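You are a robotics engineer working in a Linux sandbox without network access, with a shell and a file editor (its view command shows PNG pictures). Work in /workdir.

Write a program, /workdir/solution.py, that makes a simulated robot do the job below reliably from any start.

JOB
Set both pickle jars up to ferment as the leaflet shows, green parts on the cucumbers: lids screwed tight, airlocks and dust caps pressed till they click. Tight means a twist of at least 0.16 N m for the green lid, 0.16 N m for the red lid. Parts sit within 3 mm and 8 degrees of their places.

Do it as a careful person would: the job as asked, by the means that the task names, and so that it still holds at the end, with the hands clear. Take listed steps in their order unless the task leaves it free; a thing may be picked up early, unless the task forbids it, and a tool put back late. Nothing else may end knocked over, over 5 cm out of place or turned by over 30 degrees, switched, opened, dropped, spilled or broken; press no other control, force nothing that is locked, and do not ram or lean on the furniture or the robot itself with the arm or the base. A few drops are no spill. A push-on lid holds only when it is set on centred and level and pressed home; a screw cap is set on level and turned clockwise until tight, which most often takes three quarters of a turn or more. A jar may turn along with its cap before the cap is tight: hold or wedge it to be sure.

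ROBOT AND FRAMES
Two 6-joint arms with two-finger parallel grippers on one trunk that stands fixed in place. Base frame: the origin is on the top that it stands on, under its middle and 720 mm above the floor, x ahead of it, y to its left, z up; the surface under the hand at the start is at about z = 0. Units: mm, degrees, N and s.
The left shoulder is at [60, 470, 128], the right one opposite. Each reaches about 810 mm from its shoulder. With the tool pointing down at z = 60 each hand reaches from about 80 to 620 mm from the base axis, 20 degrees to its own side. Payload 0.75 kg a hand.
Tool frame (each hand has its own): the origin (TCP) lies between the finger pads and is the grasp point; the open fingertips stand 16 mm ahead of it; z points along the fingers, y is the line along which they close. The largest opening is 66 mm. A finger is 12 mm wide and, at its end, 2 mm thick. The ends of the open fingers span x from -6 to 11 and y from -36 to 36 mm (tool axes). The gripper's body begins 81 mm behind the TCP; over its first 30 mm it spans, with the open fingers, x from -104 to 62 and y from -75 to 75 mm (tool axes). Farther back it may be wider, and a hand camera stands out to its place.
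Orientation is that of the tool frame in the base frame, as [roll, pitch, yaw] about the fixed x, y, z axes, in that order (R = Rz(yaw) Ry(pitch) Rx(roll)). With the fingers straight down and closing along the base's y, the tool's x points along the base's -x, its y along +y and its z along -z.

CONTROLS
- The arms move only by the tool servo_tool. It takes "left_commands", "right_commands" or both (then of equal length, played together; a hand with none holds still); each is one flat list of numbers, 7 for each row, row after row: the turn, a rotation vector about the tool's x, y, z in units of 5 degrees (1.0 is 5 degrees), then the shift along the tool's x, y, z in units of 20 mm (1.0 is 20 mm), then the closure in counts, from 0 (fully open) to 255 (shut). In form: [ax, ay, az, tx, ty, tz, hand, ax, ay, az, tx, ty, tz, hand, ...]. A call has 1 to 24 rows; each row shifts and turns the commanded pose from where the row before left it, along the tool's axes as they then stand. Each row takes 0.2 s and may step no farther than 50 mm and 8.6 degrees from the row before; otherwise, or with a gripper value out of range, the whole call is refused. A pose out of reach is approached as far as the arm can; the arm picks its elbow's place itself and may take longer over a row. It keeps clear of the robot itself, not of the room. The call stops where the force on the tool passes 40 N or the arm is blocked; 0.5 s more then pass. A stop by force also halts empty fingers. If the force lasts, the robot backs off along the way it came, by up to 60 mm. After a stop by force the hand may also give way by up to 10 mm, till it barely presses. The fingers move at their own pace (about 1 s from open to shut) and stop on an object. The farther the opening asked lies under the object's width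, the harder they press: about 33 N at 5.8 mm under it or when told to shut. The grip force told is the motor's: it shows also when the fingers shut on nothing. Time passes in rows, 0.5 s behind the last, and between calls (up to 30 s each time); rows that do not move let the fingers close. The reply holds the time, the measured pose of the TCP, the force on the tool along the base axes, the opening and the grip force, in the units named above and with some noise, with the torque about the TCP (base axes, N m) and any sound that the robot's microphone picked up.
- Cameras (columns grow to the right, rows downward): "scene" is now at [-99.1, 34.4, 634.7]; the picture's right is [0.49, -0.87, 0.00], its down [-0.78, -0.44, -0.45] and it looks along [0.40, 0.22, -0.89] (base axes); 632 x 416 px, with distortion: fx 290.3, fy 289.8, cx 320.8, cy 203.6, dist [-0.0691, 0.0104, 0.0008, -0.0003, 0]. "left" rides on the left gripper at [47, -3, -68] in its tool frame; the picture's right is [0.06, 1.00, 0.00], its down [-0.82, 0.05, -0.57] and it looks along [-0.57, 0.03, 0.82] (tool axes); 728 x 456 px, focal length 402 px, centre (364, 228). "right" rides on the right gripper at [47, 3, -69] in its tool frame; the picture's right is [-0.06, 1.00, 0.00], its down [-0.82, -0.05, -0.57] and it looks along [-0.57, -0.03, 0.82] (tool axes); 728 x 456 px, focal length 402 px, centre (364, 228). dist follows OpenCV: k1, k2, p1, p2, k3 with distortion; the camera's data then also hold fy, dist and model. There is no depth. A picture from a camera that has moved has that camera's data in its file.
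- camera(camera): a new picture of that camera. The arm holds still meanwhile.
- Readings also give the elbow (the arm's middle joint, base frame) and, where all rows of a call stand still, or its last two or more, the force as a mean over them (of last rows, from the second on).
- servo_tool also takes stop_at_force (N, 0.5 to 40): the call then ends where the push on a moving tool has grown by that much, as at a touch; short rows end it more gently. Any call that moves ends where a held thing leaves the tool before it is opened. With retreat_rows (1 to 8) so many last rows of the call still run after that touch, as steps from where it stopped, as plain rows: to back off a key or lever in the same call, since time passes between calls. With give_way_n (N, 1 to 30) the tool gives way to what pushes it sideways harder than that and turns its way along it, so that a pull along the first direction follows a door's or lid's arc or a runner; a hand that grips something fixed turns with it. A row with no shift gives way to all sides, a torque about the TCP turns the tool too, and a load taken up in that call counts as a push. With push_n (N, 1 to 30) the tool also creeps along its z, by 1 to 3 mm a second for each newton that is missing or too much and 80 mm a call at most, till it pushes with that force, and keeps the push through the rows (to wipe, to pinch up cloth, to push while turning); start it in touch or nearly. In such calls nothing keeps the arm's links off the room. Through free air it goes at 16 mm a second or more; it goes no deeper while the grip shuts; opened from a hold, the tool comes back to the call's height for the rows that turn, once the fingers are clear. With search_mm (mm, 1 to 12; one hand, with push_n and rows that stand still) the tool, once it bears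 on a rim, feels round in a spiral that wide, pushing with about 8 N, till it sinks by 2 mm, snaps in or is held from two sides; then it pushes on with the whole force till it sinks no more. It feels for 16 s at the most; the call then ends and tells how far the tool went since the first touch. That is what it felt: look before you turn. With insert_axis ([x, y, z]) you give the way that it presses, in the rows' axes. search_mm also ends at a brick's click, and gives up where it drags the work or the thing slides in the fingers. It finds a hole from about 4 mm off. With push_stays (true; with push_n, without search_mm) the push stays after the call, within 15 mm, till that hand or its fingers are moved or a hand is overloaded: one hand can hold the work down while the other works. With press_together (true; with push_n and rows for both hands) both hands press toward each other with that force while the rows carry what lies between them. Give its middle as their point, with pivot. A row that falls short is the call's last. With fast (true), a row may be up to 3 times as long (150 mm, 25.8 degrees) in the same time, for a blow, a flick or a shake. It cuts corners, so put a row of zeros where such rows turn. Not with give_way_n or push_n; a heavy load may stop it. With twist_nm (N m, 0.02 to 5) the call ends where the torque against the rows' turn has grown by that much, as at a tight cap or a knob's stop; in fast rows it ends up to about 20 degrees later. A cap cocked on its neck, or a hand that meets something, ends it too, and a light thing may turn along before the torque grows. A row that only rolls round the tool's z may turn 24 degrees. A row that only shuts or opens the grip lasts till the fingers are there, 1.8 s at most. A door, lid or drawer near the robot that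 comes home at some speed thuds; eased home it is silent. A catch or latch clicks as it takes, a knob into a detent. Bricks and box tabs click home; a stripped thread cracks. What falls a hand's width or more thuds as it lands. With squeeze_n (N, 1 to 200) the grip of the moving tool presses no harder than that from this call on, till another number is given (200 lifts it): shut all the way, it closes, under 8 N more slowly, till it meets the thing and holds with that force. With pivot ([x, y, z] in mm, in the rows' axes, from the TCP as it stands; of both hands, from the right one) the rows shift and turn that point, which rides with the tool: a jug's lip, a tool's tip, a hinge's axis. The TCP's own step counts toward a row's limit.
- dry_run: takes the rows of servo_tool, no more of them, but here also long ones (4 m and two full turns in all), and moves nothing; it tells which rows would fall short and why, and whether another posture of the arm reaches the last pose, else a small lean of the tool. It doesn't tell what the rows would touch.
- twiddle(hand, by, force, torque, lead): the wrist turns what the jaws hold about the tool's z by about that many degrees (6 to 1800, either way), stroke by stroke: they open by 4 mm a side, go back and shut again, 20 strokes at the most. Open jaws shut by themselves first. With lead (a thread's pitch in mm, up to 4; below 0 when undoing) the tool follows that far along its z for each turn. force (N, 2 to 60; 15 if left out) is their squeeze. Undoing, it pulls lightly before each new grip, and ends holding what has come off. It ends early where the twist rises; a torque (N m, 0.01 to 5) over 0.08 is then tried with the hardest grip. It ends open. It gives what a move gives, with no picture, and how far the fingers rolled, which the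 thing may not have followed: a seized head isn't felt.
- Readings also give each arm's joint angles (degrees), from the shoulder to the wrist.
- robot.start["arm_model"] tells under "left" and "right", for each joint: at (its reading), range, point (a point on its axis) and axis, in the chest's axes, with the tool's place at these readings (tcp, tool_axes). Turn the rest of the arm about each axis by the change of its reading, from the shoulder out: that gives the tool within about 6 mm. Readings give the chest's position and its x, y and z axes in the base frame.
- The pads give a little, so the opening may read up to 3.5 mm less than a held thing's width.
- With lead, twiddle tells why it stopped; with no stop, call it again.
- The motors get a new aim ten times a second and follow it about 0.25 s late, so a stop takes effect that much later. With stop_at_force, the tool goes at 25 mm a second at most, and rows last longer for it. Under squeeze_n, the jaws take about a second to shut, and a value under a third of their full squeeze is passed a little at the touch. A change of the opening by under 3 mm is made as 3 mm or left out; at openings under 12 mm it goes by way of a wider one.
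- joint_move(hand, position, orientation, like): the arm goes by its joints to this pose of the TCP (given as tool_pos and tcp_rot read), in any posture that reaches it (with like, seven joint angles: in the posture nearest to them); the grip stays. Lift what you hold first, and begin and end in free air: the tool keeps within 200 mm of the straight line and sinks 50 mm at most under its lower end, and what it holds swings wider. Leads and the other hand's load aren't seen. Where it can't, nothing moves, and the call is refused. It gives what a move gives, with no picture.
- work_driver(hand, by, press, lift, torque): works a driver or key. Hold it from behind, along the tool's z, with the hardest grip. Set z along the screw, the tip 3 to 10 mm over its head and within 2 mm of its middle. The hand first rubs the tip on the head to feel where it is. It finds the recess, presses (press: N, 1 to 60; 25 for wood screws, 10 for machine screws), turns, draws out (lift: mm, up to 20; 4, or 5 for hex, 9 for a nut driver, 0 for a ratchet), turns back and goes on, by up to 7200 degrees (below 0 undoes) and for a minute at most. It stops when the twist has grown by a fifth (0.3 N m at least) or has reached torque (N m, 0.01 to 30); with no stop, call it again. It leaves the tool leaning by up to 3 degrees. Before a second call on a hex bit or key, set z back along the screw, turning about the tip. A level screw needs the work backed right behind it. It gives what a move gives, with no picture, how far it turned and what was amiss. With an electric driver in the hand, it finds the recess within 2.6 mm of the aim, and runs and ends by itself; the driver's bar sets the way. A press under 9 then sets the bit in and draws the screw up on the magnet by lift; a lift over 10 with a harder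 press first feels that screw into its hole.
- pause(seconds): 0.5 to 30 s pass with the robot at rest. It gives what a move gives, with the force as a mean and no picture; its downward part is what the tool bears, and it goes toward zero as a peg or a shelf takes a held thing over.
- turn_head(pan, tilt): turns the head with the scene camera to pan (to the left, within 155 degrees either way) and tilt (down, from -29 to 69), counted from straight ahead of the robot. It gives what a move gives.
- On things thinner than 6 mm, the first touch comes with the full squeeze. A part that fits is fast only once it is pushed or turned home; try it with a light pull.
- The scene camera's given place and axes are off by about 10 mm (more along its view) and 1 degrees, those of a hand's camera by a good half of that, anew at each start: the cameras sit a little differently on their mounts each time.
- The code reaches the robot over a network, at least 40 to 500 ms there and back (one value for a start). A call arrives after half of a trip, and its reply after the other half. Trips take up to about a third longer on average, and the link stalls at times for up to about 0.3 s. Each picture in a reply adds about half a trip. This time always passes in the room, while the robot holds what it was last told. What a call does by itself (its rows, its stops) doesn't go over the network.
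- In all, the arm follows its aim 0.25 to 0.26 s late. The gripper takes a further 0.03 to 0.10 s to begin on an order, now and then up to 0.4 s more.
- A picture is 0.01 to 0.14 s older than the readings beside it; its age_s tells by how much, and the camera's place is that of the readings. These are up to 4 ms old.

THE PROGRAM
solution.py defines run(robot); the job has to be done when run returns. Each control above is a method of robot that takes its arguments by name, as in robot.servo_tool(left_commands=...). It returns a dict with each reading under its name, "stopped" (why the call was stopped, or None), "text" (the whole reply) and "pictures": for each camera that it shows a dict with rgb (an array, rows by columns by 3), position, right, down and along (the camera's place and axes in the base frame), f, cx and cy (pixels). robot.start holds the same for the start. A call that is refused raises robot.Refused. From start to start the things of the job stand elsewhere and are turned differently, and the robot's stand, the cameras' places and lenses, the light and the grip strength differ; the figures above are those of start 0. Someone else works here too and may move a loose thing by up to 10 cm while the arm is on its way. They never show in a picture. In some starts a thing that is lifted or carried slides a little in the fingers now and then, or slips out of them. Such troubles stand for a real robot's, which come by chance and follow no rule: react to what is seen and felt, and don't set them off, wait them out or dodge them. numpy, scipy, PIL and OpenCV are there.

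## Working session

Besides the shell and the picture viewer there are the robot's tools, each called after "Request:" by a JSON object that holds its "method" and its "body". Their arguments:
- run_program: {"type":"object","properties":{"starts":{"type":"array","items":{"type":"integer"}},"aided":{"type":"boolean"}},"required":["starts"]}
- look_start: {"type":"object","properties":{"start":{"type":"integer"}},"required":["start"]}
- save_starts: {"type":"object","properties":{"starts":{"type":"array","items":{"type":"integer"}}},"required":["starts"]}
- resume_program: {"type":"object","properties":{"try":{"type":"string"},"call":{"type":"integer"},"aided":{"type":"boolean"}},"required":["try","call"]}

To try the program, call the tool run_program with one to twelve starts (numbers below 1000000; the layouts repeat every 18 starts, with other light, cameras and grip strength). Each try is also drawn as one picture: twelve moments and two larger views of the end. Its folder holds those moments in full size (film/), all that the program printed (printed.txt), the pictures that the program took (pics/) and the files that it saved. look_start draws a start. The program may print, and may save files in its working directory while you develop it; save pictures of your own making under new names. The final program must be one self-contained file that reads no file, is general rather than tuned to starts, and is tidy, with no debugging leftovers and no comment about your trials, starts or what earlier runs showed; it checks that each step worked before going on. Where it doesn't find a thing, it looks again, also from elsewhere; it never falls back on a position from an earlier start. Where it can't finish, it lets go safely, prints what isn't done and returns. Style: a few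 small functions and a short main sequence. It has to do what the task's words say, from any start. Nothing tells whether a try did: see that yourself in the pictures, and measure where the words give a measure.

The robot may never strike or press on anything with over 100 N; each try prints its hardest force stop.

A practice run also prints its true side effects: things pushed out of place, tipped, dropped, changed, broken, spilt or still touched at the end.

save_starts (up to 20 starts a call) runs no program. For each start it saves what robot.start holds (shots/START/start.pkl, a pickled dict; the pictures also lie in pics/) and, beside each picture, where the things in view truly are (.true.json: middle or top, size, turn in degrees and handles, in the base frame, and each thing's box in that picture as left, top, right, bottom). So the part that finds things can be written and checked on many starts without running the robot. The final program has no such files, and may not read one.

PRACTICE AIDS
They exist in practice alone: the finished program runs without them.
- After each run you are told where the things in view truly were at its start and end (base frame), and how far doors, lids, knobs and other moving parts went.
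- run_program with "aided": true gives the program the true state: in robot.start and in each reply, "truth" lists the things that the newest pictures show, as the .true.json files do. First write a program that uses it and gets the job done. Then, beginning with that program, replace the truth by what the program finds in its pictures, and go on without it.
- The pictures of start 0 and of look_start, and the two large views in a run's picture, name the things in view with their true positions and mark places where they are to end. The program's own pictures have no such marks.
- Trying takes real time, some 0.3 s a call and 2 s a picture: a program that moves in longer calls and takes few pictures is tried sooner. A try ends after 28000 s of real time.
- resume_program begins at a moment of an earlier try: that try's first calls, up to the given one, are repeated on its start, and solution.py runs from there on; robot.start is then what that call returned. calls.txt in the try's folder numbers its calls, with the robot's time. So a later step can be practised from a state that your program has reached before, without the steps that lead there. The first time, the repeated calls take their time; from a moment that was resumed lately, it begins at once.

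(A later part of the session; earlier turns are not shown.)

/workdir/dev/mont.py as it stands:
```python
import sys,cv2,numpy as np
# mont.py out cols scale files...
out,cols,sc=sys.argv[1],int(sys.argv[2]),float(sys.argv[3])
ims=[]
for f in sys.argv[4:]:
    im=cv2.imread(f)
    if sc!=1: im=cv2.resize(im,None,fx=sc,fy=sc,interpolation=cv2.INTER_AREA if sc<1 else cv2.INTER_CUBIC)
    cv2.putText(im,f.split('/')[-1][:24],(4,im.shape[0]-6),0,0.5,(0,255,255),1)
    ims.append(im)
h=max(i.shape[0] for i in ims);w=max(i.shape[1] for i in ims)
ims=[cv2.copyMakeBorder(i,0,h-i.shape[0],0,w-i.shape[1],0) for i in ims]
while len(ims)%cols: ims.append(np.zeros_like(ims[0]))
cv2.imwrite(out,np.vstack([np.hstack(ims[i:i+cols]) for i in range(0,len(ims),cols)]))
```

```bash
cd /workdir/runs/020_start1; sed -n 377,575p dbg.txt
```

```text
=== STEP green airlock time 623.0
   measure green lid [ 1.61 -0.83 -0.11  0.    0.    0.1 ] [0.89]
PICK green airlock tool [ 0.  0. -0.] room 51.0
   measure green airlock [ 0.56 -1.27  0.81  0.   -0.    0.34] [0.89]
   settle 1 [-0.22  0.34  0.33  0.01  0.06 -0.03]
   settle 0 [-0.51 -0.01  0.12 -0.05 -0.21  0.06]
  gripped 33.0 27.2 [ 0.4  1.  -1.2 -0.   0.1 -0.2]
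   measure green airlock [ 2.89 -0.13  1.06 -1.06 -2.82 -0.06] [0.72]
   in hand [ 0.95 -1.15 70.01] [  2.9   1.  -57.2] 33.0
   measure green airlock [ 0.89 -0.61 -0.28 -0.38 -0.58 -0.  ] [0.91]
   in hand [-0.13 -1.   70.24] [  3.6   0.9 -57.2] 33.0
   around [('stand', np.float64(0.24)), ('jar', np.float64(0.24)), ('weight', np.float64(0.12)), ('lid', np.float64(0.58))]
   settle 2 [-0.16  0.11  0.13  0.03 -0.06  0.03]
     h 13.6 [ 0.6  0.  12.9] 1.18
     h 11.8 [ 0.1 -0.8 12.3] 1.8
     h 9.9 [ 0.8 -0.9 10.1] 1.36
     h 8.0 [ 0.4 -0.6  9.1] 0.97
     h 6.1 [ 0.2 -0.3  6.6] 1.2
     h 4.2 [ 0.2 -0.9  5.3] 1.44
     h 2.4 [ 0.2 -0.6  2.5] 1.74
     h 0.5 [ 0.1 -0.6  1. ] 1.63
     h -1.4 [ 0.5 -1.3  0.6] 8.34
     press 6 [ 0.4 -0.2 -0.1] 12.05
     press 8 [ 0.3 -0.1 -0.1] 11.57
     press 10 [ 0.2 -0.2 -0.2] 15.52
     press 12 [ 0.1 -0.2 -0.3] 14.38
      HEARD snap
     press 14 [ 0.1 -0.1 -1. ] 16.18
   measure green airlock [ 0.25  0.34 -0.35  0.    0.   -0.03] [0.9]
  SEAT green airlock [ 0.3  0.3 -0.4  0.   0.  -0. ]
    TRUTH [('jar', [333.0, 239.0, 75.0], -93.0, 0), ('weight', [333.0, 240.0, 114.0], 63.0, 0), ('lid', [333.0, 239.0, 126.0], 126.0, 0), ('airlock', [333.0, 239.0, 166.0], -134.0, 0)]
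   measure green airlock [ 0.09  0.4   0.53  0.    0.   -0.03] [0.91]
  SEAT green airlock [ 0.1  0.4  0.5  0.   0.  -0. ]
    TRUTH [('jar', [333.0, 239.0, 75.0], -93.0, 0), ('weight', [333.0, 240.0, 114.0], 63.0, 0), ('lid', [333.0, 239.0, 126.0], 126.0, 0), ('airlock', [333.0, 239.0, 166.0], -134.0, 0)]
=== STEP red airlock time 672.5
   measure red lid [-0.12 -0.2   0.06  0.    0.   -0.02] [0.9]
PICK red airlock tool [-11. -14. -74.] room 38.0
   measure red airlock [ 0.56  0.36  0.7  -0.   -0.    0.36] [0.89]
   settle 3 [ 0.29 -1.28  1.74 -0.24  0.13 -0.22]
   settle 5 [-0.46  0.57 -0.71  0.14  0.36  0.16]
  gripped 32.2 26.6 [-0.2  0.1 -0.6  0.  -0.3 -0.3]
   measure red airlock [ 0.26 -1.97  0.91 -1.32 -0.21  0.01] [0.81]
   in hand [18.19 -0.45 70.34] [-15.5   0.5 -55.2] 32.0
   measure red airlock [ 0.14 -0.48 -0.18 -0.23 -0.03  0.01] [0.91]
   in hand [17.78 -0.6  70.64] [-15.3   0.6 -55.2] 32.0
   around [('stand', np.float64(0.2)), ('jar', np.float64(0.05)), ('weight', np.float64(0.24)), ('lid', np.float64(0.46))]
   settle 5 [-0.08 -0.44 -1.69 -0.22  0.04 -0.01]
     h 13.6 [-0.1 -0.3 14.4] 1.49
     h 11.8 [-0.3 -0.3 11.3] 0.97
     h 9.9 [ 0.6 -0.3 10.8] 1.15
     h 8.0 [0.6 0.  9.2] 1.34
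     h 6.1 [ 1.  -0.3  6.6] 1.79
     h 4.2 [ 0.3 -0.4  5.1] 1.87
     h 2.4 [ 0.4 -0.3  2.7] 1.53
     h 0.5 [ 0.  -0.3  1. ] 1.38
     h -1.4 [ 0.1 -0.4  0.3] 2.59
     h -3.2 [ 0.6 -1.2 -0. ] 7.88
     press 6 [-0.4  0.3 -0.1] 9.38
     press 8 [-0.3  0.5  0.1] 10.39
     press 10 [-0.5  0.7  0. ] 13.95
     press 12 [-0.5  0.8  0. ] 14.26
     press 14 [-0.5  0.9 -0.1] 15.52
     press 16 [-0.8  1.4 -0.1] 16.74
      HEARD snap
     press 18 [-0.7  1.1 -1. ] 18.79
   measure red airlock [ 0.1   0.13 -0.32  0.    0.    0.  ] [0.93]
  SEAT red airlock [ 0.1  0.1 -0.3  0.   0.   0. ]
    TRUTH [('jar', [332.0, 129.0, 75.0], -93.0, 0), ('weight', [333.0, 130.0, 114.0], 14.0, 0), ('lid', [332.0, 129.0, 126.0], -164.0, 0), ('airlock', [332.0, 129.0, 166.0], -71.0, 0)]
   measure red airlock [0.   0.5  0.38 0.   0.   0.03] [0.93]
  SEAT red airlock [0.  0.5 0.4 0.  0.  0. ]
    TRUTH [('jar', [332.0, 129.0, 75.0], -93.0, 0), ('weight', [333.0, 130.0, 114.0], 14.0, 0), ('lid', [332.0, 129.0, 126.0], -164.0, 0), ('airlock', [332.0, 129.0, 166.0], -71.0, 0)]
=== STEP green float time 737.7
   measure green airlock [ 0.15 -0.13 -0.05  0.    0.   -0.02] [0.91]
PICK green float tool [ 0. -0. 15.] room 18.0
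   measure green float [ 0.86 -1.97  0.2   0.    0.    0.06] [0.9]
   settle 1 [-0.56 -0.05 -0.14  0.13 -0.34 -0.14]
   settle 0 [-0.2   0.53  0.85 -0.14 -0.11  0.09]
  gripped 20.3 26.8 [-0.3 -0.4 -2.   0.1  0.3 -0.1]
   measure green float [0.28 0.5  0.01 1.28 0.1  0.03] [0.88]
   in hand [ 2.54  0.65 42.75] [  0.5  -1.1 -57.3] 20.3
   measure green float [ 0.23 -0.18 -1.81  1.44  1.72 -0.02] [0.94]
   in hand [ 2.23  0.68 44.56] [ -1.7  -1.2 -57.3] 20.3
   around [('stand', np.float64(0.42)), ('jar', np.float64(0.24)), ('weight', np.float64(0.16)), ('lid', np.float64(0.53)), ('airlock', np.float64(0.87))]
   settle 3 [ 0.2  -0.31  0.97 -0.25 -0.11  0.04]
     h 45.2 [ 0.2 -0.4 45.9] 1.6
     h 43.4 [ 0.1  0.2 42.6] 1.9
     h 41.5 [ 0.   0.3 42.6] 1.86
     h 39.7 [ 1.   0.6 39.6] 1.54
     h 37.9 [-0.1 -0.6 37.6] 1.76
     h 36.1 [-0.1 -0.4 35.2] 1.69
     h 34.3 [ 0.1 -0.6 34.6] 1.71
     h 32.4 [ 0.1 -0.6 32.5] 1.54
     h 30.6 [ 0.4  0.7 29.1] 1.23
     h 28.8 [ 0.8 -0.3 27.9] 1.65
     h 27.0 [ 0.5 -0.6 27.1] 1.45
     h 25.2 [ 0.   0.1 24.8] 1.39
     h 23.4 [-0.   0.2 23.8] 1.3
     h 21.5 [ 0.4 -0.1 20.4] 1.55
     h 19.7 [ 0.2 -0.4 19.2] 1.52
     h 17.9 [ 0.5  0.8 17.8] 0.9
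     h 16.1 [ 0.7  0.9 16.5] 1.66
     h 14.3 [-0.3  0.3 13.9] 1.88
     h 12.4 [ 0.6 -0.  12.3] 1.55
   settle 6 [ 0.06 -0.44  0.21 -0.12  0.04 -0.27]
   measure green float [-0.79  2.65 -1.56 -0.   -0.    0.04] [0.61]
  SEAT green float [-0.8  2.6 -1.6 -0.  -0.   0. ]
    TRUTH [('jar', [333.0, 239.0, 75.0], -93.0, 0), ('weight', [333.0, 240.0, 114.0], 63.0, 0), ('float', [332.0, 241.0, 182.0], -141.0, 3), ('lid', [333.0, 239.0, 126.0], 126.0, 0), ('airlock', [333.0, 239.0, 166.0], -134.0, 0)]
=== STEP red float time 798.8
   measure red airlock [-0.17 -0.31  0.04  0.   -0.    0.02] [0.94]
PICK red float tool [-16. -21. -74.] room 36.0
   measure red float [ 0.75  0.43  0.31 -0.    0.    0.05] [0.75]
   settle 5 [-0.05  0.72 -2.45  0.33  0.06 -0.08]
   settle 8 [ 0.48  0.73 -3.35  0.22  0.15  0.1 ]
  gripped 20.3 27.5 [ 1.2 -0.7  1.9 -0.4  0.1 -0.1]
   measure red float [ 0.48 -2.75 -0.81 -0.13  0.4   0.01] [0.66]
   in hand [15.69 -1.16 45.16] [-24.5   0.2 -51.8] 20.3
   measure red float [-0.8   1.13  1.9  -0.89  1.28  0.02] [0.79]
   in hand [16.14 -1.19 42.85] [-24.5   1.8 -51.8] 20.3
   around [('stand', np.float64(0.0)), ('jar', np.float64(0.0)), ('weight', np.float64(0.0)), ('lid', np.float64(0.16)), ('airlock', np.float64(0.32))]
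   settle 1 [ 0.03  0.52 -0.68 -0.28 -0.09  0.11]
     h 45.1 [-0.4  0.1 44.7] 1.78
     h 43.3 [-0.4  0.2 43.4] 1.6
     h 41.4 [ 0.2  0.1 39.8] 1.65
     h 39.5 [ 0.3  0.2 39.9] 0.71
     h 37.6 [-0.5 -0.1 37.4] 1.66
     h 35.8 [-0.2 -0.4 37.1] 1.34
     h 33.9 [ 0.  -0.3 34.2] 1.4
     h 32.0 [ 0.6  0.6 32.7] 1.07
     h 30.2 [ 0.2 -0.4 31.1] 1.69
     h 28.3 [-0.8 -0.6 27.6] 1.37
     h 26.4 [ 0.6 -0.3 26.1] 0.97
     h 24.5 [ 0.  -0.3 24.7] 1.68
     h 22.7 [ 0.5 -0.5 23. ] 1.44
     h 20.8 [ 0.2 -0.2 21.7] 1.65
     h 18.9 [ 0.1 -0.5 18.6] 1.44
     h 17.0 [-0.3  0.2 16.7] 1.57
     h 15.2 [-0.2 -0.  16. ] 1.35
     h 13.3 [ 0.6 -0.3 14.8] 1.76
   settle 3 [-0.09  0.32 -0.63 -0.1   0.04  0.2 ]
   measure red float [ 0.38  0.24 -0.82 -0.    0.    0.07] [0.86]
  SEAT red float [ 0.4  0.2 -0.8 -0.   0.   0.1]
    TRUTH [('jar', [332.0, 129.0, 75.0], -93.0, 0), ('weight', [333.0, 130.0, 114.0], 14.0, 0), ('float', [332.0, 129.0, 182.0], -70.0, 0), ('lid', [332.0, 129.0, 126.0], -164.0, 0), ('airlock', [332.0, 129.0, 166.0], -71.0, 0)]
=== STEP green cap time 865.2
   measure green airlock [-0.47  0.03  0.43  0.    0.   -0.09] [0.85]
PICK green cap tool [ -0.  -0. -15.] room 22.0
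   measure green cap [ 0.9  -0.63 -0.1   0.    0.    0.02] [0.96]
   settle 1 [-0.9   0.1  -1.03 -0.04 -0.05 -0.07]
   settle 4 [ 0.36  0.76  0.36 -0.05 -0.15  0.3 ]
  gripped 39.5 26.8 [-0.6 -0.7 -0.6  0.1  0.1 -0.3]
   measure green cap [ 0.29 -0.86 -0.2   0.09 -0.24 -0.01] [0.92]
   in hand [ 2.63  0.02 17.44] [  0.4  -0.1 -57.3] 39.5
   measure green cap [ 0.01 -0.01  0.06 -0.15 -0.21 -0.01] [0.89]
   in hand [ 2.62  0.02 17.39] [  0.6  -0.1 -57.3] 39.5
   around [('stand', np.float64(0.27)), ('jar', np.float64(0.25)), ('weight', np.float64(0.08)), ('lid', np.float64(0.63)), ('airlock', np.float64(0.7)), ('float', np.float64(0.16))]
   settle 2 [ 0.46 -0.02 -0.22  0.01  0.08 -0.19]
     h 12.2 [-1.1  0.3 12.6] 1.67
     h 10.5 [-0.5 -0.  12. ] 1.62
     h 8.8 [-0.6  0.5  8.1] 1.52
     h 7.0 [0.3 0.9 7.8] 1.37
     h 5.2 [-0.3  0.1  5.3] 2.81
     h 3.5 [-0.2 -0.1  5.2] 7.78
   HOP 0 5.221981230060578
   measure green cap [-0.05  0.02  0.14 -0.09 -0.06  0.  ] [0.89]
   in hand [ 2.67  0.   17.25] [  0.7  -0.1 -57.3] 39.5
   around [('stand', np.float64(0.23)), ('jar', np.float64(0.21)), ('weight', np.float64(0.18)), ('lid', np.float64(0.72)), ('airlock', np.float64(0.76)), ('float', np.float64(0.08))]
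   settle 3 [-0.09  0.29  0.56 -0.03  0.13  0.01]
     h 12.2 [ 0.4  0.  12.1] 1.64
     h 10.5 [ 0.5 -0.  10. ] 1.44
     h 8.8 [-0.2  0.6  8.4] 1.75
     h 7.0 [0.3 0.3 8.1] 1.56
     h 5.2 [-0.4 -0.5  6. ] 1.71
     h 3.5 [ 0.5 -0.6  5. ] 9.1
   HOP 1 5.032796823137801
   measure green cap [ 0.09 -0.12  0.4   0.53  0.22  0.01] [0.93]
   in hand [ 2.53 -0.04 16.85] [  0.2  -0.4 -57.3] 39.5
   around [('stand', np.float64(0.19)), ('jar', np.float64(0.19)), ('weight', np.float64(0.06)), ('lid', np.float64(0.75)), ('airlock', np.float64(0.85)), ('float', np.float64(0.08))]
   settle 1 [-0.09 -0.06  0.32 -0.35 -0.14 -0.12]
     h 12.2 [ 0.3  0.3 10.6] 1.32
     h 10.5 [-0.7 -0.5 10.6] -1.58
     h 8.8 [-0.6 -0.3  8.5] 1.57
     h 7.0 [-0.6  0.2  6.2] 1.41
     h 5.2 [-0.7  0.1  5.6] 1.59
     h 3.5 [-0.1 -0.2  5.5] 5.98
   HOP 2 5.504314213763422
   measure green cap [-0.02  0.02  0.04  0.12 -0.    0.01] [0.93]
   in hand [ 2.56 -0.04 16.81] [  0.1  -0.5 -57.3] 39.7
   around [('stand', np.float64(0.27)), ('jar', np.float64(0.23)), ('weight', np.float64(0.15)), ('lid', np.float64(0.74)), ('airlock', np.float64(0.8)), ('float', np.float64(0.12))]
   settle 2 [-0.17  0.02  0.96 -0.06  0.08 -0.17]
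     h 12.2 [ 0.6  0.4 11.4] 1.47
     h 10.5 [ 0.3 -0.3 10.1] 1.42
     h 8.8 [-0.3  0.1  7.5] 1.64
     h 7.0 [-0.9 -0.2  7.4] -0.15
     h 5.2 [-0.4 -0.7  5.8] 1.96
     h 3.5 [ 0.2 -1.2  5.3] 8.96
   HOP 3 5.283755373264313
   measure green cap [ 0.01  0.   -0.    0.08 -0.08  0.01] [0.93]
   in hand [ 2.56 -0.03 16.81] [  0.2  -0.6 -57.3] 39.7
   around [('stand', np.float64(0.16)), ('jar', np.float64(0.17)), ('weight', np.float64(0.12)), ('lid', np.float64(0.74)), ('airlock', np.float64(0.89)), ('float', np.float64(0.16))]
   settle 1 [-0.38 -0.34  1.28 -0.34  0.06  0.03]
```

```bash
cd /workdir/runs/020_start1; sed -n 575,752p dbg.txt | grep -B1 HOP | grep -v "^--" | paste - - ; sed -n 752,858p dbg.txt
```

```text
     h 3.5 [ 1.  -0.   3.9] 6.6	   HOP 4 3.9093112706200372
     h 5.2 [ 0.7 -0.6  6.5] 6.71	   HOP 5 6.457368411916434
     h 1.8 [ 0.5 -1.   4.1] 9.74	   HOP 6 4.11140743713031
     h 3.5 [0.5 0.3 6. ] 6.56	   HOP 7 6.016820592245608
     h 3.5 [ 0.6 -1.3  5.4] 10.2	   HOP 8 5.407520487449915
     h 3.5 [0.7 0.2 5.2] 6.57	   HOP 9 5.2307341557894915
     h 3.5 [ 0.3 -0.2  5.1] 8.41	   HOP 10 5.073138058811935
     h 3.5 [0.7 0.1 5.2] 9.05	   HOP 11 5.202911799847783
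     h 3.5 [ 0.3 -0.   5.6] 5.51	   HOP 12 5.555407179244867
     h 3.5 [ 0.  -0.3  5.3] 5.99	   HOP 13 5.310291708850002
     h 3.5 [ 1.1 -0.1  5.3] 9.55	   HOP 14 5.314148947824663
     h 1.8 [ 1.2 -0.6  5.5] 12.17	   HOP 15 5.487525663804149
     h 1.8 [ 0.5 -0.7  5.1] 9.39	   HOP 16 5.074088167194162
     h 3.5 [ 0.5 -0.3  5.2] 6.34	   HOP 17 5.19558461252069
     h 1.8 [ 1.  -0.8  4.9] 10.44	   HOP 18 4.879300751120695
     h 1.8 [ 0.5 -0.5  4.8] 9.12	   HOP 19 4.769579180657075
MISHAP green cap 0 the green cap does not go in
   settle 1 [-0.1   0.27  1.22 -0.12 -0.45 -0.14]
     h 18.1 [-0.1  0.5 17.2] 0.29
     h 16.3 [ 1.2  0.4 16.3] 1.15
     h 14.4 [-0.1  0.2 12.5] 1.7
     h 12.5 [ 0.6  0.2 11.4] 0.96
     h 10.7 [ 0.   0.1 10. ] 1.57
     h 8.8 [ 0.2 -0.2  7.6] 1.33
     h 6.9 [0.7 0.7 7. ] 0.98
     h 5.1 [ 0.1 -0.3  4.1] 1.54
     h 3.2 [0.2 0.  2.2] 1.62
     h 1.3 [-0.7  0.4  0.4] 1.6
     h -0.5 [-0.   0.4 -0.6] 4.14
     h -2.4 [-0.   0.4 -1. ] 18.89
   measure stand [ 1.42 -0.53  0.28 -0.   -0.   -0.67] [0.   0.55 0.66 0.62 0.  ]
   measure green cap [ 1.26  0.34  0.01 -0.   -0.    0.01] [0.   0.   0.38 0.99 0.97]
FOUND green cap [219.  429.   11.7] 0.0 0.77 0.99
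   measure red cap [-0.66  0.78 -0.04  0.   -0.   -0.05] [0.97 0.96 0.95 0.   0.  ]
FOUND red cap [211.1 -66.5  11.7] -0.0 0.76 0.97
   measure green airlock [-1.23 -0.03 -0.64  0.    0.    0.06] [0.86]
PICK green cap tool [ -0.   0. -30.] room 18.0
   measure green cap [ 0.38 -0.53  0.1   0.    0.    0.05] [0.98]
   settle 2 [ 0.64 -0.48  0.62 -0.1  -0.6  -0.04]
   settle 0 [-0.05 -0.18  0.15 -0.1  -0.09 -0.26]
  gripped 39.7 26.5 [-0.   0.2 -0.4  0.1  0.1 -0. ]
   measure green cap [ 0.6  -0.18 -0.53 -0.11 -0.09 -0.  ] [0.89]
   in hand [ 2.75 -0.01 17.88] [  0.3   0.1 -57.3] 39.7
   measure green cap [ 0.01  0.    0.04 -0.13 -0.11 -0.01] [0.92]
   in hand [ 2.74 -0.   17.84] [  0.4   0.1 -57.3] 39.7
   around [('stand', np.float64(0.55)), ('jar', np.float64(0.21)), ('weight', np.float64(0.16)), ('lid', np.float64(0.25)), ('airlock', np.float64(0.74)), ('float', np.float64(0.2))]
   settle 1 [-0.08 -0.04 -1.15 -0.02  0.16 -0.02]
     h 12.2 [ 0.6  0.7 12.3] 1.65
     h 10.5 [-0.3 -0.5 10.5] 1.91
     h 8.8 [-0.7 -0.5  8.3] 1.6
     h 7.0 [-0.6 -0.3  6.4] 1.85
     h 5.2 [ 0.  -0.4  5.8] 3.78
     h 3.5 [ 0.2 -0.5  5.8] 5.22
     h 1.8 [-0.3 -0.4  2. ] 1.27
     h 0.0 [-0.   0.1  0.4] 1.29
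     h -1.8 [-0.1 -0.2 -1. ] 2.61
     h -3.5 [ 0.5 -0.6 -1.2] 8.22
   measure green cap [ 0.4  -0.12 -0.36 -0.   -0.   -0.02] [0.87]
  SEAT green cap [ 0.4 -0.1 -0.4 -0.  -0.  -0. ]
    TRUTH [('jar', [333.0, 239.0, 75.0], -93.0, 0), ('weight', [334.0, 240.0, 114.0], 63.0, 0), ('float', [331.0, 240.0, 182.0], -139.0, 0), ('lid', [333.0, 239.0, 126.0], 126.0, 0), ('airlock', [333.0, 238.0, 166.0], -133.0, 0), ('cap', [334.0, 238.0, 204.0], -120.0, 0)]
   measure green cap [-0.25  0.13  0.01 -0.   -0.   -0.04] [0.9]
   settle 1 [-0.37 -0.33 -0.16 -0.07  0.13 -0.04]
     h 5.1 [0.5 0.2 5.4] 1.59
     h 3.3 [-0.1  0.8  1.8] 1.81
     h 1.4 [ 0.1 -0.5  1.6] 1.05
     h -0.4 [ 0.7 -0.4 -0.2] 5.63
     h -2.3 [ 0.7 -0.4 -0.3] 8.25
     press 6 [-0.2  0.  -0.1] 12.39
     press 8 [-0.4 -0.1 -0.2] 13.87
     press 10 [-0.5 -0.1 -0.2] 15.75
     press 12 [-0.5  0.  -0.3] 15.81
     press 14 [-0.6  0.2 -0.2] 18.27
     press 16 [-0.8  0.3 -0.2] 17.87
     press 18 [-1.   0.4 -0.3] 19.45
      HEARD snap
     press 20 [-1.   0.6 -1.1] 19.51
   measure green cap [-0.09  0.02 -0.39 -0.   -0.   -0.05] [0.88]
  SEAT green cap [-0.1  0.  -0.4 -0.  -0.  -0.1]
    TRUTH [('jar', [333.0, 238.0, 75.0], -93.0, 0), ('weight', [334.0, 239.0, 114.0], 63.0, 0), ('float', [331.0, 239.0, 182.0], -139.0, 0), ('lid', [333.0, 238.0, 126.0], 126.0, 0), ('airlock', [333.0, 238.0, 166.0], -133.0, 0), ('cap', [333.0, 238.0, 203.0], -120.0, 0)]
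=== STEP red cap time 1267.7
   measure red airlock [-0.37  0.16  0.01  0.    0.    0.13] [0.91]
PICK red cap tool [  0.  -0. -75.] room 68.0
   measure red cap [ 0.27 -0.83  1.08 -0.   -0.    0.05] [0.9]
   settle 6 [-0.8   0.72 -2.29  0.5   0.11 -0.19]
   settle 8 [-0.07  1.75 -4.77  0.47  0.22 -0.09]
  gripped 39.7 26.7 [ 0.8 -0.4  1.5 -0.2  0.   0.1]
   measure red cap [ 0.73 -0.21  0.59 -0.29  0.44  0.  ] [0.89]
   in hand [ 3.76 -0.02 18.73] [ -0.1   0.4 -57.3] 39.7
   measure red cap [ 0.07 -0.09 -0.08 -0.27 -0.15 -0.01] [0.9]
   in hand [ 3.65 -0.   18.81] [  0.2   0.4 -57.3] 39.7
   around [('stand', np.float64(0.39)), ('jar', np.float64(0.11)), ('weight', np.float64(0.16)), ('lid', np.float64(0.52)), ('airlock', np.float64(0.54)), ('float', np.float64(0.28))]
   settle 8 [-1.06 -0.06  2.44 -0.22 -0.17  0.12]
     h 12.2 [ 0.4 -0.4 10.1] 1.9
     h 10.5 [ 0.7 -0.9  8.9] 2.12
     h 8.8 [ 0.5 -0.6  6.1] 1.7
     h 7.0 [ 0.3 -0.3  4.2] 1.96
     h 5.2 [-0.2 -0.1  2. ] 1.53
     h 3.5 [-0.  -0.4  1.9] 1.72
     h 1.8 [-0.2 -0.2 -0.7] 2.03
     h 0.0 [-0.2 -0.2 -0.6] 1.16
     h -1.8 [ 0.2 -0.6 -0.8] 3.45
     h -3.5 [-0.  -0.3 -0.9] 5.02
     h -5.2 [ 0.5 -0.5 -1.1] 10.84
   measure red cap [ 0.42  0.63 -0.54  0.    0.   -0.01] [0.91]
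  SEAT red cap [ 0.4  0.6 -0.5  0.   0.  -0. ]
    TRUTH [('jar', [332.0, 129.0, 75.0], -93.0, 0), ('weight', [333.0, 129.0, 114.0], 14.0, 0), ('float', [332.0, 129.0, 182.0], -70.0, 0), ('lid', [332.0, 129.0, 126.0], -164.0, 0), ('airlock', [332.0, 129.0, 166.0], -71.0, 0), ('cap', [332.0, 129.0, 204.0], -68.0, 0)]
   measure red cap [ 0.14 -0.18  0.09  0.   -0.   -0.02] [0.89]
   settle 2 [ 0.23 -0.24  0.83 -0.15 -0.05 -0.01]
     h 5.1 [ 0.2 -0.3  3.6] 2.06
     h 3.3 [-0.9  0.1  3.1] 1.11
     h 1.4 [ 0.6 -0.7  2. ] 1.83
     h -0.4 [ 0.9 -0.2 -0.2] 2.03
     h -2.3 [ 0.9 -0.2 -0.2] 5.05
     h -4.1 [ 0.6 -0.2 -0.3] 6.14
     press 6 [-0.2  0.1 -0.2] 10.79
     press 8 [-0.3  0.  -0.1] 12.02
     press 10 [-0.8  0.3 -0.1] 12.31
     press 12 [-0.7  0.1 -0.3] 15.15
      HEARD snap
     press 14 [-1.   0.5 -1.1] 14.15
   measure red cap [-0.25  0.51 -0.5   0.   -0.   -0.02] [0.93]
  SEAT red cap [-0.2  0.5 -0.5  0.  -0.  -0. ]
    TRUTH [('jar', [332.0, 129.0, 75.0], -93.0, 0), ('weight', [333.0, 129.0, 114.0], 14.0, 0), ('float', [332.0, 129.0, 182.0], -70.0, 0), ('lid', [332.0, 129.0, 126.0], -164.0, 0), ('airlock', [332.0, 129.0, 166.0], -71.0, 0), ('cap', [332.0, 129.0, 203.0], -68.0, 0)]
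```

```bash
cd /workdir/runs/020_start1; python3 ../../dev/mont.py /tmp/m.png 2 1 ov061* ov064* ov084* ov087* ov055* ov060*; head -20 calls.txt; awk '{print $2}' calls.txt | sort | uniq -c
```

```text
1 0.8 s joint_move
2 4.1 s servo_tool
3 4.9 s servo_tool
4 5.0 s camera
5 6.5 s camera
6 12.8 s servo_tool
7 13.6 s servo_tool
8 13.8 s camera
9 18.3 s servo_tool
10 19.1 s servo_tool
11 19.2 s camera
12 23.9 s servo_tool
13 24.7 s servo_tool
14 24.8 s camera
15 29.1 s servo_tool
16 30.0 s servo_tool
17 30.1 s camera
18 34.9 s servo_tool
19 35.7 s servo_tool
20 35.8 s camera
      1 0.8
      1 100.7
      1 1000.8
      1 1001.7
      1 1003.0
      1 1004.2
      1 1005.4
      1 1006.6
      1 1008.0
      1 1009.5
      1 101.9
      1 1010.9
      1 1011.0
      1 1011.9
      1 1012.7
      1 1014.0
      1 1015.2
      1 1016.4
      1 1017.8
      1 1019.0
      1 1020.3
      1 1021.7
      1 1021.8
      1 1022.7
      1 1023.5
      1 1024.4
      1 1025.6
      1 1026.8
      1 1028.0
      1 1029.3
      1 1030.7
      1 1031.9
      1 1033.3
      1 1033.5
      1 1034.4
      1 1035.2
      1 1036.0
      1 1036.8
      1 1038.1
      1 1039.3
      1 104.0
      1 104.8
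      1 1040.5
      1 1041.7
      1 1043.0
      1 1044.4
      1 1045.8
      1 1045.9
      1 1046.8
      1 1047.6
      1 1048.9
      1 105.8
      1 1050.1
      1 1051.3
      1 1052.5
      1 1054.0
      1 1055.2
      1 1056.6
      1 1056.7
      1 1057.6
      1 1058.5
      1 1059.3
      1 1060.2
      1 1061.6
      1 1062.8
      1 1064.0
      1 1065.2
      1 1066.5
      1 1067.7
      1 1069.1
      1 107.8
      1 1070.6
      1 1070.7
      1 1071.6
      1 1072.4
      1 1073.2
      1 1074.1
      1 1074.9
      1 1075.7
      1 1076.5
      1 1077.4
      1 1078.2
      1 1079.7
      1 108.7
      1 108.8
      1 1080.9
      1 1082.1
      1 1083.3
      1 1084.5
      1 1085.8
      1 1087.2
      1 1088.7
      1 1088.8
      1 1089.7
      1 1090.5
      1 1091.3
      1 1092.2
      1 1093.0
      1 1094.2
      1 1095.5
      1 1096.7
      1 1097.9
      1 1099.1
      1 1100.5
      1 1102.0
      1 1102.1
      1 1103.0
      1 1103.8
      1 1104.7
      1 1105.9
      1 1107.1
      1 1108.3
      1 1109.5
      1 111.6
      1 1110.8
      1 1112.0
      1 1113.4
      1 1114.8
      1 1115.0
      1 1115.9
      1 1116.7
      1 1117.5
      1 1118.3
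      1 1119.2
      1 112.4
      1 112.5
      1 1120.0
      1 1120.8
      1 1122.1
      1 1123.3
      1 1124.5
      1 1125.7
      1 1127.0
      1 1128.2
      1 1129.6
      1 1131.0
      1 1132.7
      1 1137.1
      1 1139.2
      1 1140.0
      1 1141.2
      1 1142.4
      1 1143.8
      1 1145.1
      1 1146.3
      1 1147.5
      1 1148.7
      1 115.4
      1 1150.2
      1 1151.4
      1 1152.6
      1 1153.8
      1 1155.1
      1 1156.1
      1 1157.1
      1 1159.0
      1 1159.9
      1 116.3
      1 116.4
      1 1161.1
      1 1166.5
      1 1169.2
      1 117.6
      1 1170.0
      1 1170.1
      1 1173.0
      1 1173.8
      1 1173.9
      1 1176.4
      1 1177.2
      1 1177.3
      1 118.5
      1 1180.2
      1 1181.1
      1 1181.2
      1 1184.9
      1 1185.7
      1 1185.8
      1 1191.8
      1 1192.6
      1 1193.4
      1 1193.5
      1 1197.9
      1 1199.8
      1 1199.9
      1 12.8
      1 120.3
      1 1201.5
      1 1202.3
      1 1203.5
      1 1205.4
      1 1207.1
      1 1207.2
      1 121.1
      1 121.9
      1 1212.2
      1 1213.0
      1 1213.1
      1 1214.2
      1 1215.4
      1 1216.7
      1 1217.9
      1 1219.1
      1 122.7
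      1 1220.4
      1 1221.6
      1 1223.0
      1 1224.2
      1 1225.5
      1 1226.7
      1 1227.7
      1 1228.9
      1 123.8
      1 1230.7
      1 1231.6
      1 1232.8
      1 1233.8
      1 1234.6
      1 1234.7
      1 1235.9
      1 1236.7
      1 1236.8
      1 1238.8
      1 124.6
      1 1240.1
      1 1241.0
      1 1242.3
      1 1243.5
      1 1244.7
      1 1246.0
      1 1247.2
      1 1248.8
      1 125.8
      1 1250.2
      1 1251.7
      1 1253.1
      1 1254.5
      1 1255.9
      1 1257.4
      1 1258.8
      1 1260.4
      1 1261.4
      1 1263.2
      1 1264.1
      1 1265.9
      1 1266.9
      1 1267.7
      1 1267.9
      1 127.8
      1 127.9
      1 1270.0
      1 1270.9
      1 1271.0
      1 1273.8
      1 1274.9
      1 1275.0
      1 1276.7
      1 1277.6
      1 1278.4
      1 1279.3
      1 1280.1
      1 1280.9
      1 1281.9
      1 1282.9
      1 1283.7
      1 1284.5
      1 1285.3
      1 1286.2
      1 1287.0
      1 1287.8
      1 1288.6
      1 1289.5
      1 1291.4
      1 1293.2
      1 1293.3
      1 1296.0
      1 1296.9
      1 1297.0
      1 1297.9
      1 1298.7
      1 1299.5
      1 13.6
      1 13.8
      1 130.7
      1 1300.4
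      1 1301.2
      1 1302.0
      1 1302.8
      1 1303.7
      1 1304.5
      1 1305.7
      1 1306.9
      1 1308.2
      1 1309.4
      1 131.5
      1 131.6
      1 1310.7
      1 1311.9
      1 1313.1
      1 1314.3
      1 1315.5
      1 1316.8
      1 1318.4
      1 1319.4
      1 132.5
      1 1320.7
      1 1322.5
      1 1323.3
      1 1324.7
      1 1325.8
      1 1326.6
      1 1326.7
      1 1328.0
      1 1328.8
      1 1329.0
      1 133.4
      1 1330.9
      1 1332.1
      1 1332.9
      1 1333.7
      1 1335.2
      1 1336.4
      1 1337.6
      1 1338.8
      1 134.2
      1 1340.1
      1 1341.3
      1 1343.5
      1 1344.9
      1 1346.3
      1 1347.8
      1 1349.2
      1 135.0
      1 1350.6
      1 1351.7
      1 1353.5
      1 1354.3
      1 1356.1
      1 1357.2
      1 1358.0
      1 1358.1
      1 136.4
      1 1360.1
      1 1360.9
      1 138.1
      1 139.3
      1 140.6
      1 141.8
      1 143.1
      1 144.3
      1 145.5
      1 146.8
      1 148.0
      1 149.2
      1 150.4
      1 151.8
      1 153.1
      1 154.3
      1 155.3
      1 156.5
      1 158.6
      1 159.4
      1 160.4
      1 162.5
      1 163.3
      1 163.4
      1 166.3
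      1 167.1
      1 167.2
      1 172.7
      1 173.9
      1 174.0
      1 175.5
      1 176.9
      1 177.7
      1 179.3
      1 18.3
      1 180.9
      1 181.0
      1 186.6
      1 187.7
      1 187.8
      1 188.9
      1 189.7
      1 19.1
      1 19.2
      1 190.5
      1 191.9
      1 193.2
      1 194.4
      1 196.0
      1 197.2
      1 198.5
      1 199.7
      1 200.9
      1 202.1
      1 203.4
      1 204.6
      1 205.8
      1 207.0
      1 208.5
      1 209.7
      1 210.9
      1 212.1
      1 213.4
      1 214.4
      1 215.6
      1 217.6
      1 218.5
      1 220.1
      1 221.1
      1 222.0
      1 222.1
      1 224.3
      1 225.1
      1 225.2
      1 229.4
      1 23.9
      1 230.7
      1 230.8
      1 232.3
      1 233.7
      1 234.7
      1 236.6
      1 238.2
      1 238.3
      1 24.7
      1 24.8
      1 242.4
      1 243.3
      1 243.4
      1 244.5
      1 245.3
      1 246.6
      1 247.8
      1 249.0
      1 250.2
      1 251.7
      1 252.9
      1 254.1
      1 255.3
      1 256.5
      1 257.8
      1 259.0
      1 260.2
      1 261.4
      1 262.6
      1 263.9
      1 265.3
      1 266.6
      1 267.8
      1 269.0
      1 270.1
      1 271.3
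      1 273.3
      1 274.1
      1 275.8
      1 276.8
      1 277.6
      1 277.8
      1 279.9
      1 280.8
      1 280.9
      1 284.3
      1 285.6
      1 285.7
      1 287.0
      1 288.4
      1 29.1
      1 290.1
      1 291.8
      1 291.9
      1 295.4
      1 296.2
      1 296.4
      1 297.5
      1 298.3
      1 299.5
      1 30.0
      1 30.1
      1 300.7
      1 302.2
      1 303.4
      1 304.6
      1 305.9
      1 307.5
      1 307.6
      1 308.5
      1 309.4
      1 310.8
      1 312.0
      1 313.2
      1 314.5
      1 315.7
      1 316.9
      1 318.6
      1 318.7
      1 319.8
      1 320.6
      1 321.9
      1 323.1
      1 324.3
      1 325.6
      1 326.8
      1 328.0
      1 329.2
      1 330.4
      1 331.7
      1 332.9
      1 333.9
      1 335.1
      1 337.2
      1 338.0
      1 339.1
      1 34.9
      1 340.1
      1 340.9
      1 341.1
      1 346.7
      1 347.5
      1 347.6
      1 349.0
      1 35.7
      1 35.8
      1 350.5
      1 352.2
      1 353.7
      1 354.9
      1 356.1
      1 357.4
      1 358.6
      1 359.9
      1 361.1
      1 362.3
      1 363.6
      1 364.8
      1 366.0
      1 367.2
      1 368.5
      1 369.7
      1 370.9
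      1 372.2
      1 373.4
      1 374.8
      1 376.1
      1 377.3
      1 378.5
      1 379.7
      1 38.7
      1 381.0
      1 382.2
      1 383.4
      1 384.8
      1 386.0
      1 387.2
      1 388.4
      1 389.9
      1 39.6
      1 39.7
      1 391.1
      1 392.4
      1 393.7
      1 394.9
      1 396.1
      1 397.4
      1 398.6
      1 399.8
      1 4.1
      1 4.9
      1 401.0
      1 402.2
      1 403.3
      1 404.3
      1 406.3
      1 407.2
      1 408.2
      1 413.7
      1 418.9
      1 419.7
      1 419.8
      1 42.2
      1 421.2
      1 422.0
      1 422.8
      1 424.2
      1 425.1
      1 426.3
      1 427.5
      1 428.7
      1 43.0
      1 43.1
      1 430.0
      1 431.2
      1 432.4
      1 433.6
      1 434.9
      1 436.1
      1 437.3
      1 438.5
      1 439.8
      1 441.0
      1 442.2
      1 443.5
      1 444.7
      1 445.9
      1 447.1
      1 448.4
      1 449.6
      1 450.8
      1 451.8
      1 453.1
      1 455.1
      1 455.9
      1 456.9
      1 458.6
      1 459.4
      1 459.5
      1 46.0
      1 46.9
      1 461.7
      1 462.5
      1 462.6
      1 464.9
      1 466.1
      1 466.2
      1 467.6
      1 469.0
      1 469.8
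      1 47.0
      1 471.6
      1 473.4
      1 473.5
      1 475.9
      1 476.7
      1 476.9
      1 477.8
      1 478.6
      1 479.5
      1 480.4
      1 481.2
      1 482.6
      1 484.3
      1 485.5
      1 486.7
      1 487.9
      1 489.3
      1 490.5
      1 491.8
      1 493.0
      1 494.0
      1 495.3
      1 497.3
      1 498.1
      1 499.2
      1 5.0
      1 50.7
      1 500.2
      1 501.0
      1 501.1
      1 506.8
      1 507.6
      1 507.7
      1 509.1
      1 51.5
      1 51.6
      1 510.5
      1 511.3
      1 512.2
      1 513.4
      1 514.6
      1 515.8
      1 517.1
      1 518.3
      1 519.5
      1 520.7
      1 522.0
      1 523.2
      1 524.4
      1 525.6
      1 526.9
      1 528.1
      1 529.3
      1 530.5
      1 531.8
      1 533.0
      1 534.2
      1 535.5
      1 536.7
      1 538.0
      1 539.2
      1 540.4
      1 541.6
      1 542.9
      1 544.1
      1 545.3
      1 546.5
      1 547.8
      1 549.0
      1 550.3
      1 551.7
      1 552.9
      1 554.2
      1 555.6
      1 556.8
      1 558.0
      1 559.3
      1 560.5
      1 561.8
      1 563.0
      1 564.0
      1 565.2
      1 567.1
      1 567.9
      1 568.9
      1 574.4
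      1 579.6
      1 580.4
      1 580.5
      1 581.9
      1 582.7
      1 583.6
      1 585.0
      1 585.8
      1 586.6
      1 587.5
      1 588.3
      1 589.1
      1 590.9
      1 592.1
      1 593.3
      1 594.5
      1 595.8
      1 597.0
      1 598.2
      1 599.7
      1 6.5
      1 600.9
      1 602.1
      1 603.4
      1 604.6
      1 605.8
      1 607.0
      1 608.2
      1 609.5
      1 610.7
      1 611.9
      1 613.2
      1 614.4
      1 615.4
      1 616.6
      1 618.7
      1 619.5
      1 62.0
      1 62.8
      1 620.6
      1 622.2
      1 623.0
      1 623.1
      1 625.4
      1 626.2
      1 626.3
      1 629.3
      1 63.7
      1 63.8
      1 630.3
      1 630.4
      1 631.7
      1 633.2
      1 634.7
      1 636.3
      1 636.4
      1 640.0
      1 640.8
      1 641.0
      1 642.1
      1 642.9
      1 644.1
      1 645.4
      1 646.6
      1 647.8
      1 649.1
      1 65.8
      1 650.3
      1 651.7
      1 653.0
      1 654.2
      1 655.8
      1 657.2
      1 658.7
      1 66.7
      1 66.8
      1 660.1
      1 661.5
      1 663.0
      1 664.2
      1 666.2
      1 667.0
      1 668.5
      1 669.5
      1 670.3
      1 670.5
      1 671.7
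      1 672.5
      1 672.6
      1 674.5
      1 675.5
      1 675.6
      1 678.5
      1 679.5
      1 679.6
      1 68.0
      1 681.0
      1 682.0
      1 682.8
      1 684.6
      1 685.5
      1 686.3
      1 687.1
      1 688.0
      1 688.8
      1 69.8
      1 690.2
      1 692.0
      1 692.2
      1 695.4
      1 696.2
      1 696.3
      1 697.2
      1 698.1
      1 698.9
      1 699.7
      1 70.6
      1 700.6
      1 702.1
      1 703.3
      1 704.5
      1 706.2
      1 707.4
      1 708.6
      1 709.9
      1 71.4
      1 711.1
      1 712.3
      1 713.5
      1 715.4
      1 717.0
      1 718.6
      1 720.2
      1 721.9
      1 723.5
      1 725.1
      1 727.0
      1 728.2
      1 73.2
      1 730.2
      1 731.0
      1 732.7
      1 734.7
      1 735.6
      1 735.7
      1 736.9
      1 737.7
      1 737.9
      1 74.8
      1 74.9
      1 740.1
      1 740.9
      1 741.0
      1 745.2
      1 746.9
      1 747.0
      1 748.5
      1 749.5
      1 751.1
      1 752.8
      1 752.9
      1 758.0
      1 758.9
      1 759.0
      1 759.9
      1 76.8
      1 760.7
      1 761.5
      1 763.0
      1 764.2
      1 765.4
      1 766.6
      1 767.9
      1 769.1
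      1 77.7
      1 77.8
      1 770.3
      1 771.6
      1 772.8
      1 774.0
      1 775.2
      1 776.5
      1 777.7
      1 778.9
      1 78.9
      1 780.2
      1 781.6
      1 782.8
      1 784.0
      1 785.3
      1 786.2
      1 787.0
      1 787.9
      1 788.7
      1 789.5
      1 79.7
      1 790.4
      1 791.4
      1 792.6
      1 794.4
      1 795.3
      1 796.9
      1 798.0
      1 798.8
      1 798.9
      1 80.6
      1 801.1
      1 801.9
      1 802.0
      1 805.9
      1 807.3
      1 807.4
      1 809.1
      1 809.9
      1 810.7
      1 811.6
      1 812.4
      1 813.4
      1 814.2
      1 815.0
      1 815.9
      1 816.7
      1 817.5
      1 818.4
      1 819.2
      1 82.0
      1 820.0
      1 820.8
      1 822.5
      1 824.3
      1 824.4
      1 827.9
      1 828.8
      1 828.9
      1 83.4
      1 830.0
      1 831.2
      1 832.5
      1 833.7
      1 835.0
      1 836.2
      1 837.4
      1 838.7
      1 839.9
      1 84.7
      1 841.1
      1 842.7
      1 844.0
      1 845.2
      1 846.4
      1 847.6
      1 848.9
      1 85.9
      1 850.1
      1 851.3
      1 852.9
      1 853.7
      1 854.5
      1 855.4
      1 856.4
      1 857.6
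      1 859.7
      1 860.5
      1 862.1
      1 864.4
      1 865.2
      1 865.3
      1 867.5
      1 868.4
      1 868.5
      1 87.1
      1 872.8
      1 874.6
      1 874.7
      1 876.2
      1 877.2
      1 878.0
      1 878.9
      1 879.7
      1 88.6
      1 880.5
      1 882.5
      1 884.1
      1 884.3
      1 889.2
      1 89.8
      1 890.1
      1 890.2
      1 891.3
      1 892.1
      1 893.4
      1 894.6
      1 895.8
      1 897.1
      1 898.3
      1 899.5
      1 901.0
      1 901.1
      1 902.0
      1 902.9
      1 903.7
      1 904.9
      1 906.1
      1 907.6
      1 908.8
      1 91.0
      1 910.0
      1 911.2
      1 912.7
      1 912.8
      1 913.7
      1 914.9
      1 916.4
      1 917.8
      1 919.0
      1 92.2
      1 920.2
      1 921.5
      1 922.9
      1 923.0
      1 923.9
      1 924.8
      1 926.2
      1 927.4
      1 928.6
      1 93.5
      1 930.1
      1 931.5
      1 932.7
      1 934.2
      1 934.3
      1 935.2
      1 936.4
      1 937.7
      1 938.9
      1 94.7
      1 940.1
      1 941.4
      1 942.8
      1 944.2
      1 944.3
      1 945.3
      1 946.1
      1 947.3
      1 948.5
      1 949.8
      1 951.0
      1 952.4
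      1 953.6
      1 953.7
      1 954.7
      1 955.5
      1 956.3
      1 957.5
      1 958.8
      1 96.0
      1 960.0
      1 961.4
      1 962.6
      1 963.9
      1 965.4
      1 966.9
      1 967.0
      1 968.1
      1 968.9
      1 97.2
      1 970.2
      1 971.4
      1 972.6
      1 973.9
      1 975.1
      1 976.3
      1 977.5
      1 977.7
      1 978.8
      1 98.4
      1 980.0
      1 981.4
      1 982.6
      1 983.9
      1 985.1
      1 986.5
      1 987.9
      1 988.0
      1 989.0
      1 989.8
      1 99.7
      1 990.7
      1 991.9
      1 993.1
      1 994.3
      1 995.5
      1 996.8
      1 998.2
      1 999.8
      1 999.9
```

View /tmp/m.png

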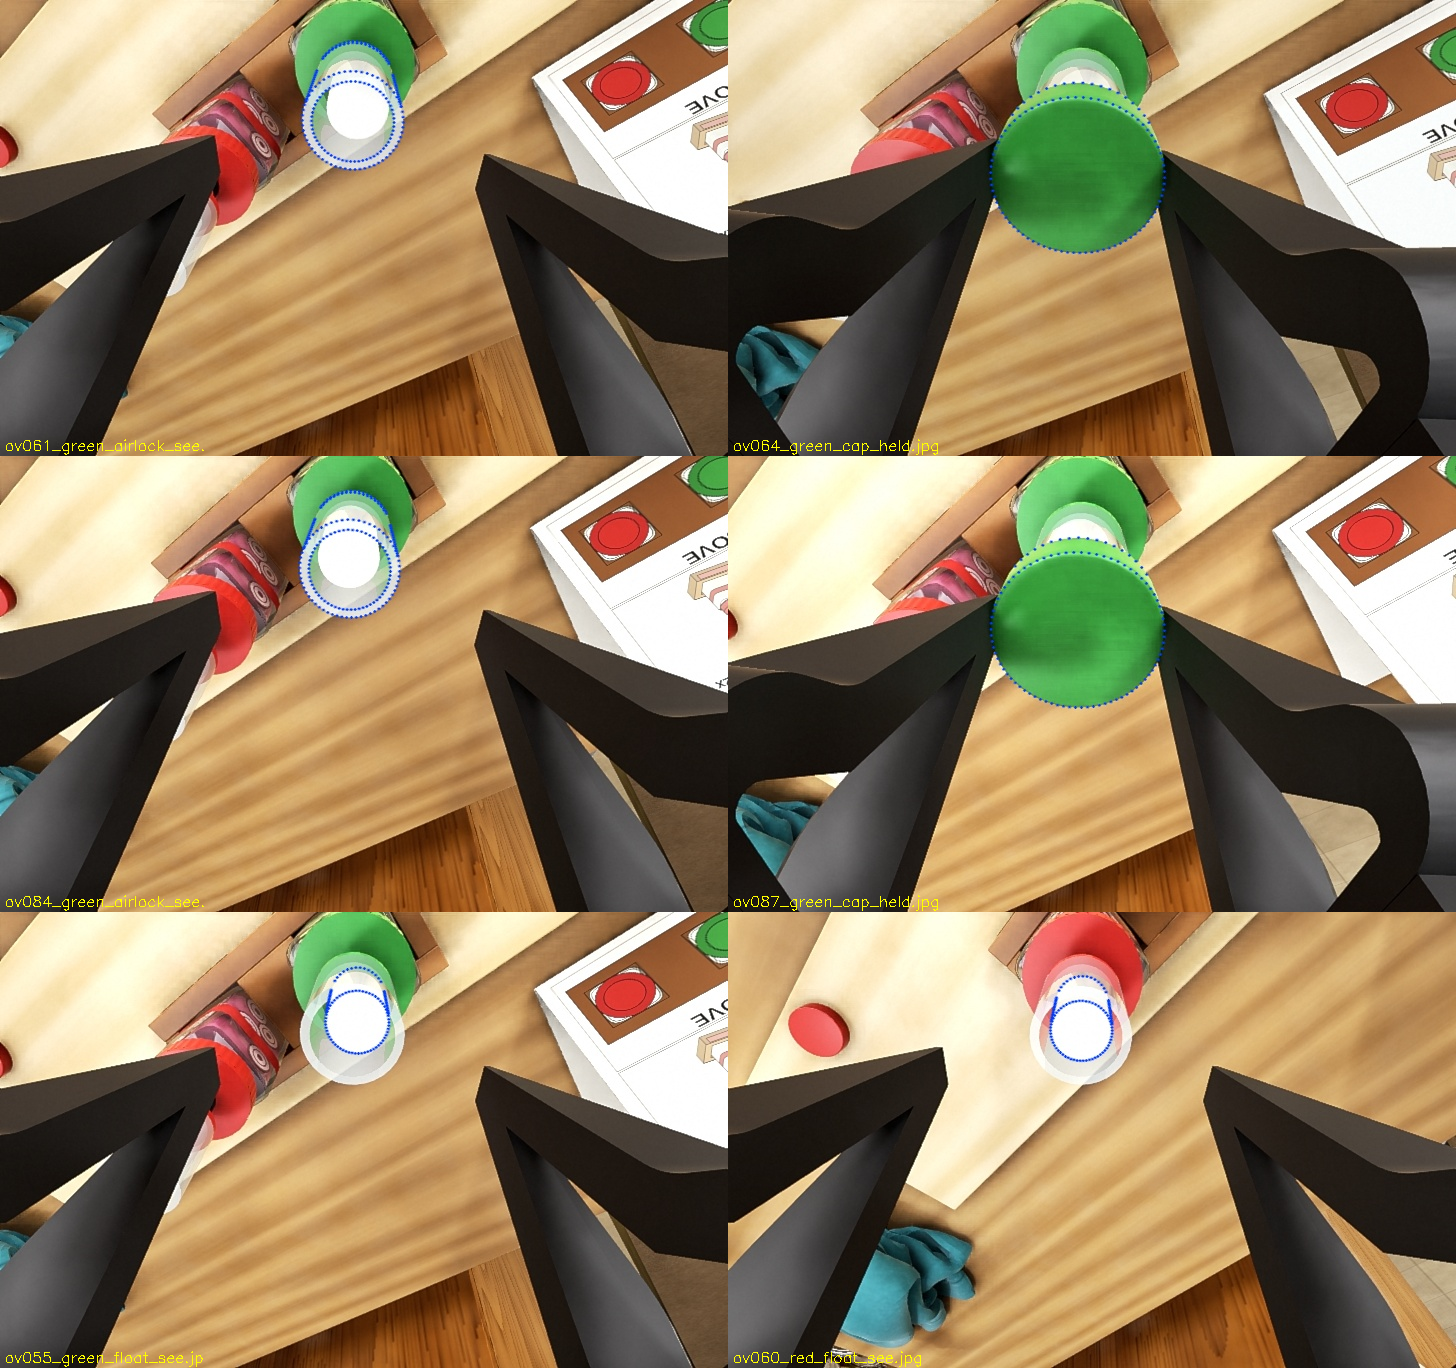

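```bash
cd /workdir/runs/020_start1; python3 ../../dev/mont.py /tmp/m.png 3 0.7 ov004* ov014* ov024* ov042* ov054* ov059*; grep -E " (737.7|865.2|277.6) s" calls.txt
```

```text
209 277.6 s servo_tool
578 737.7 s servo_tool
685 865.2 s servo_tool
```

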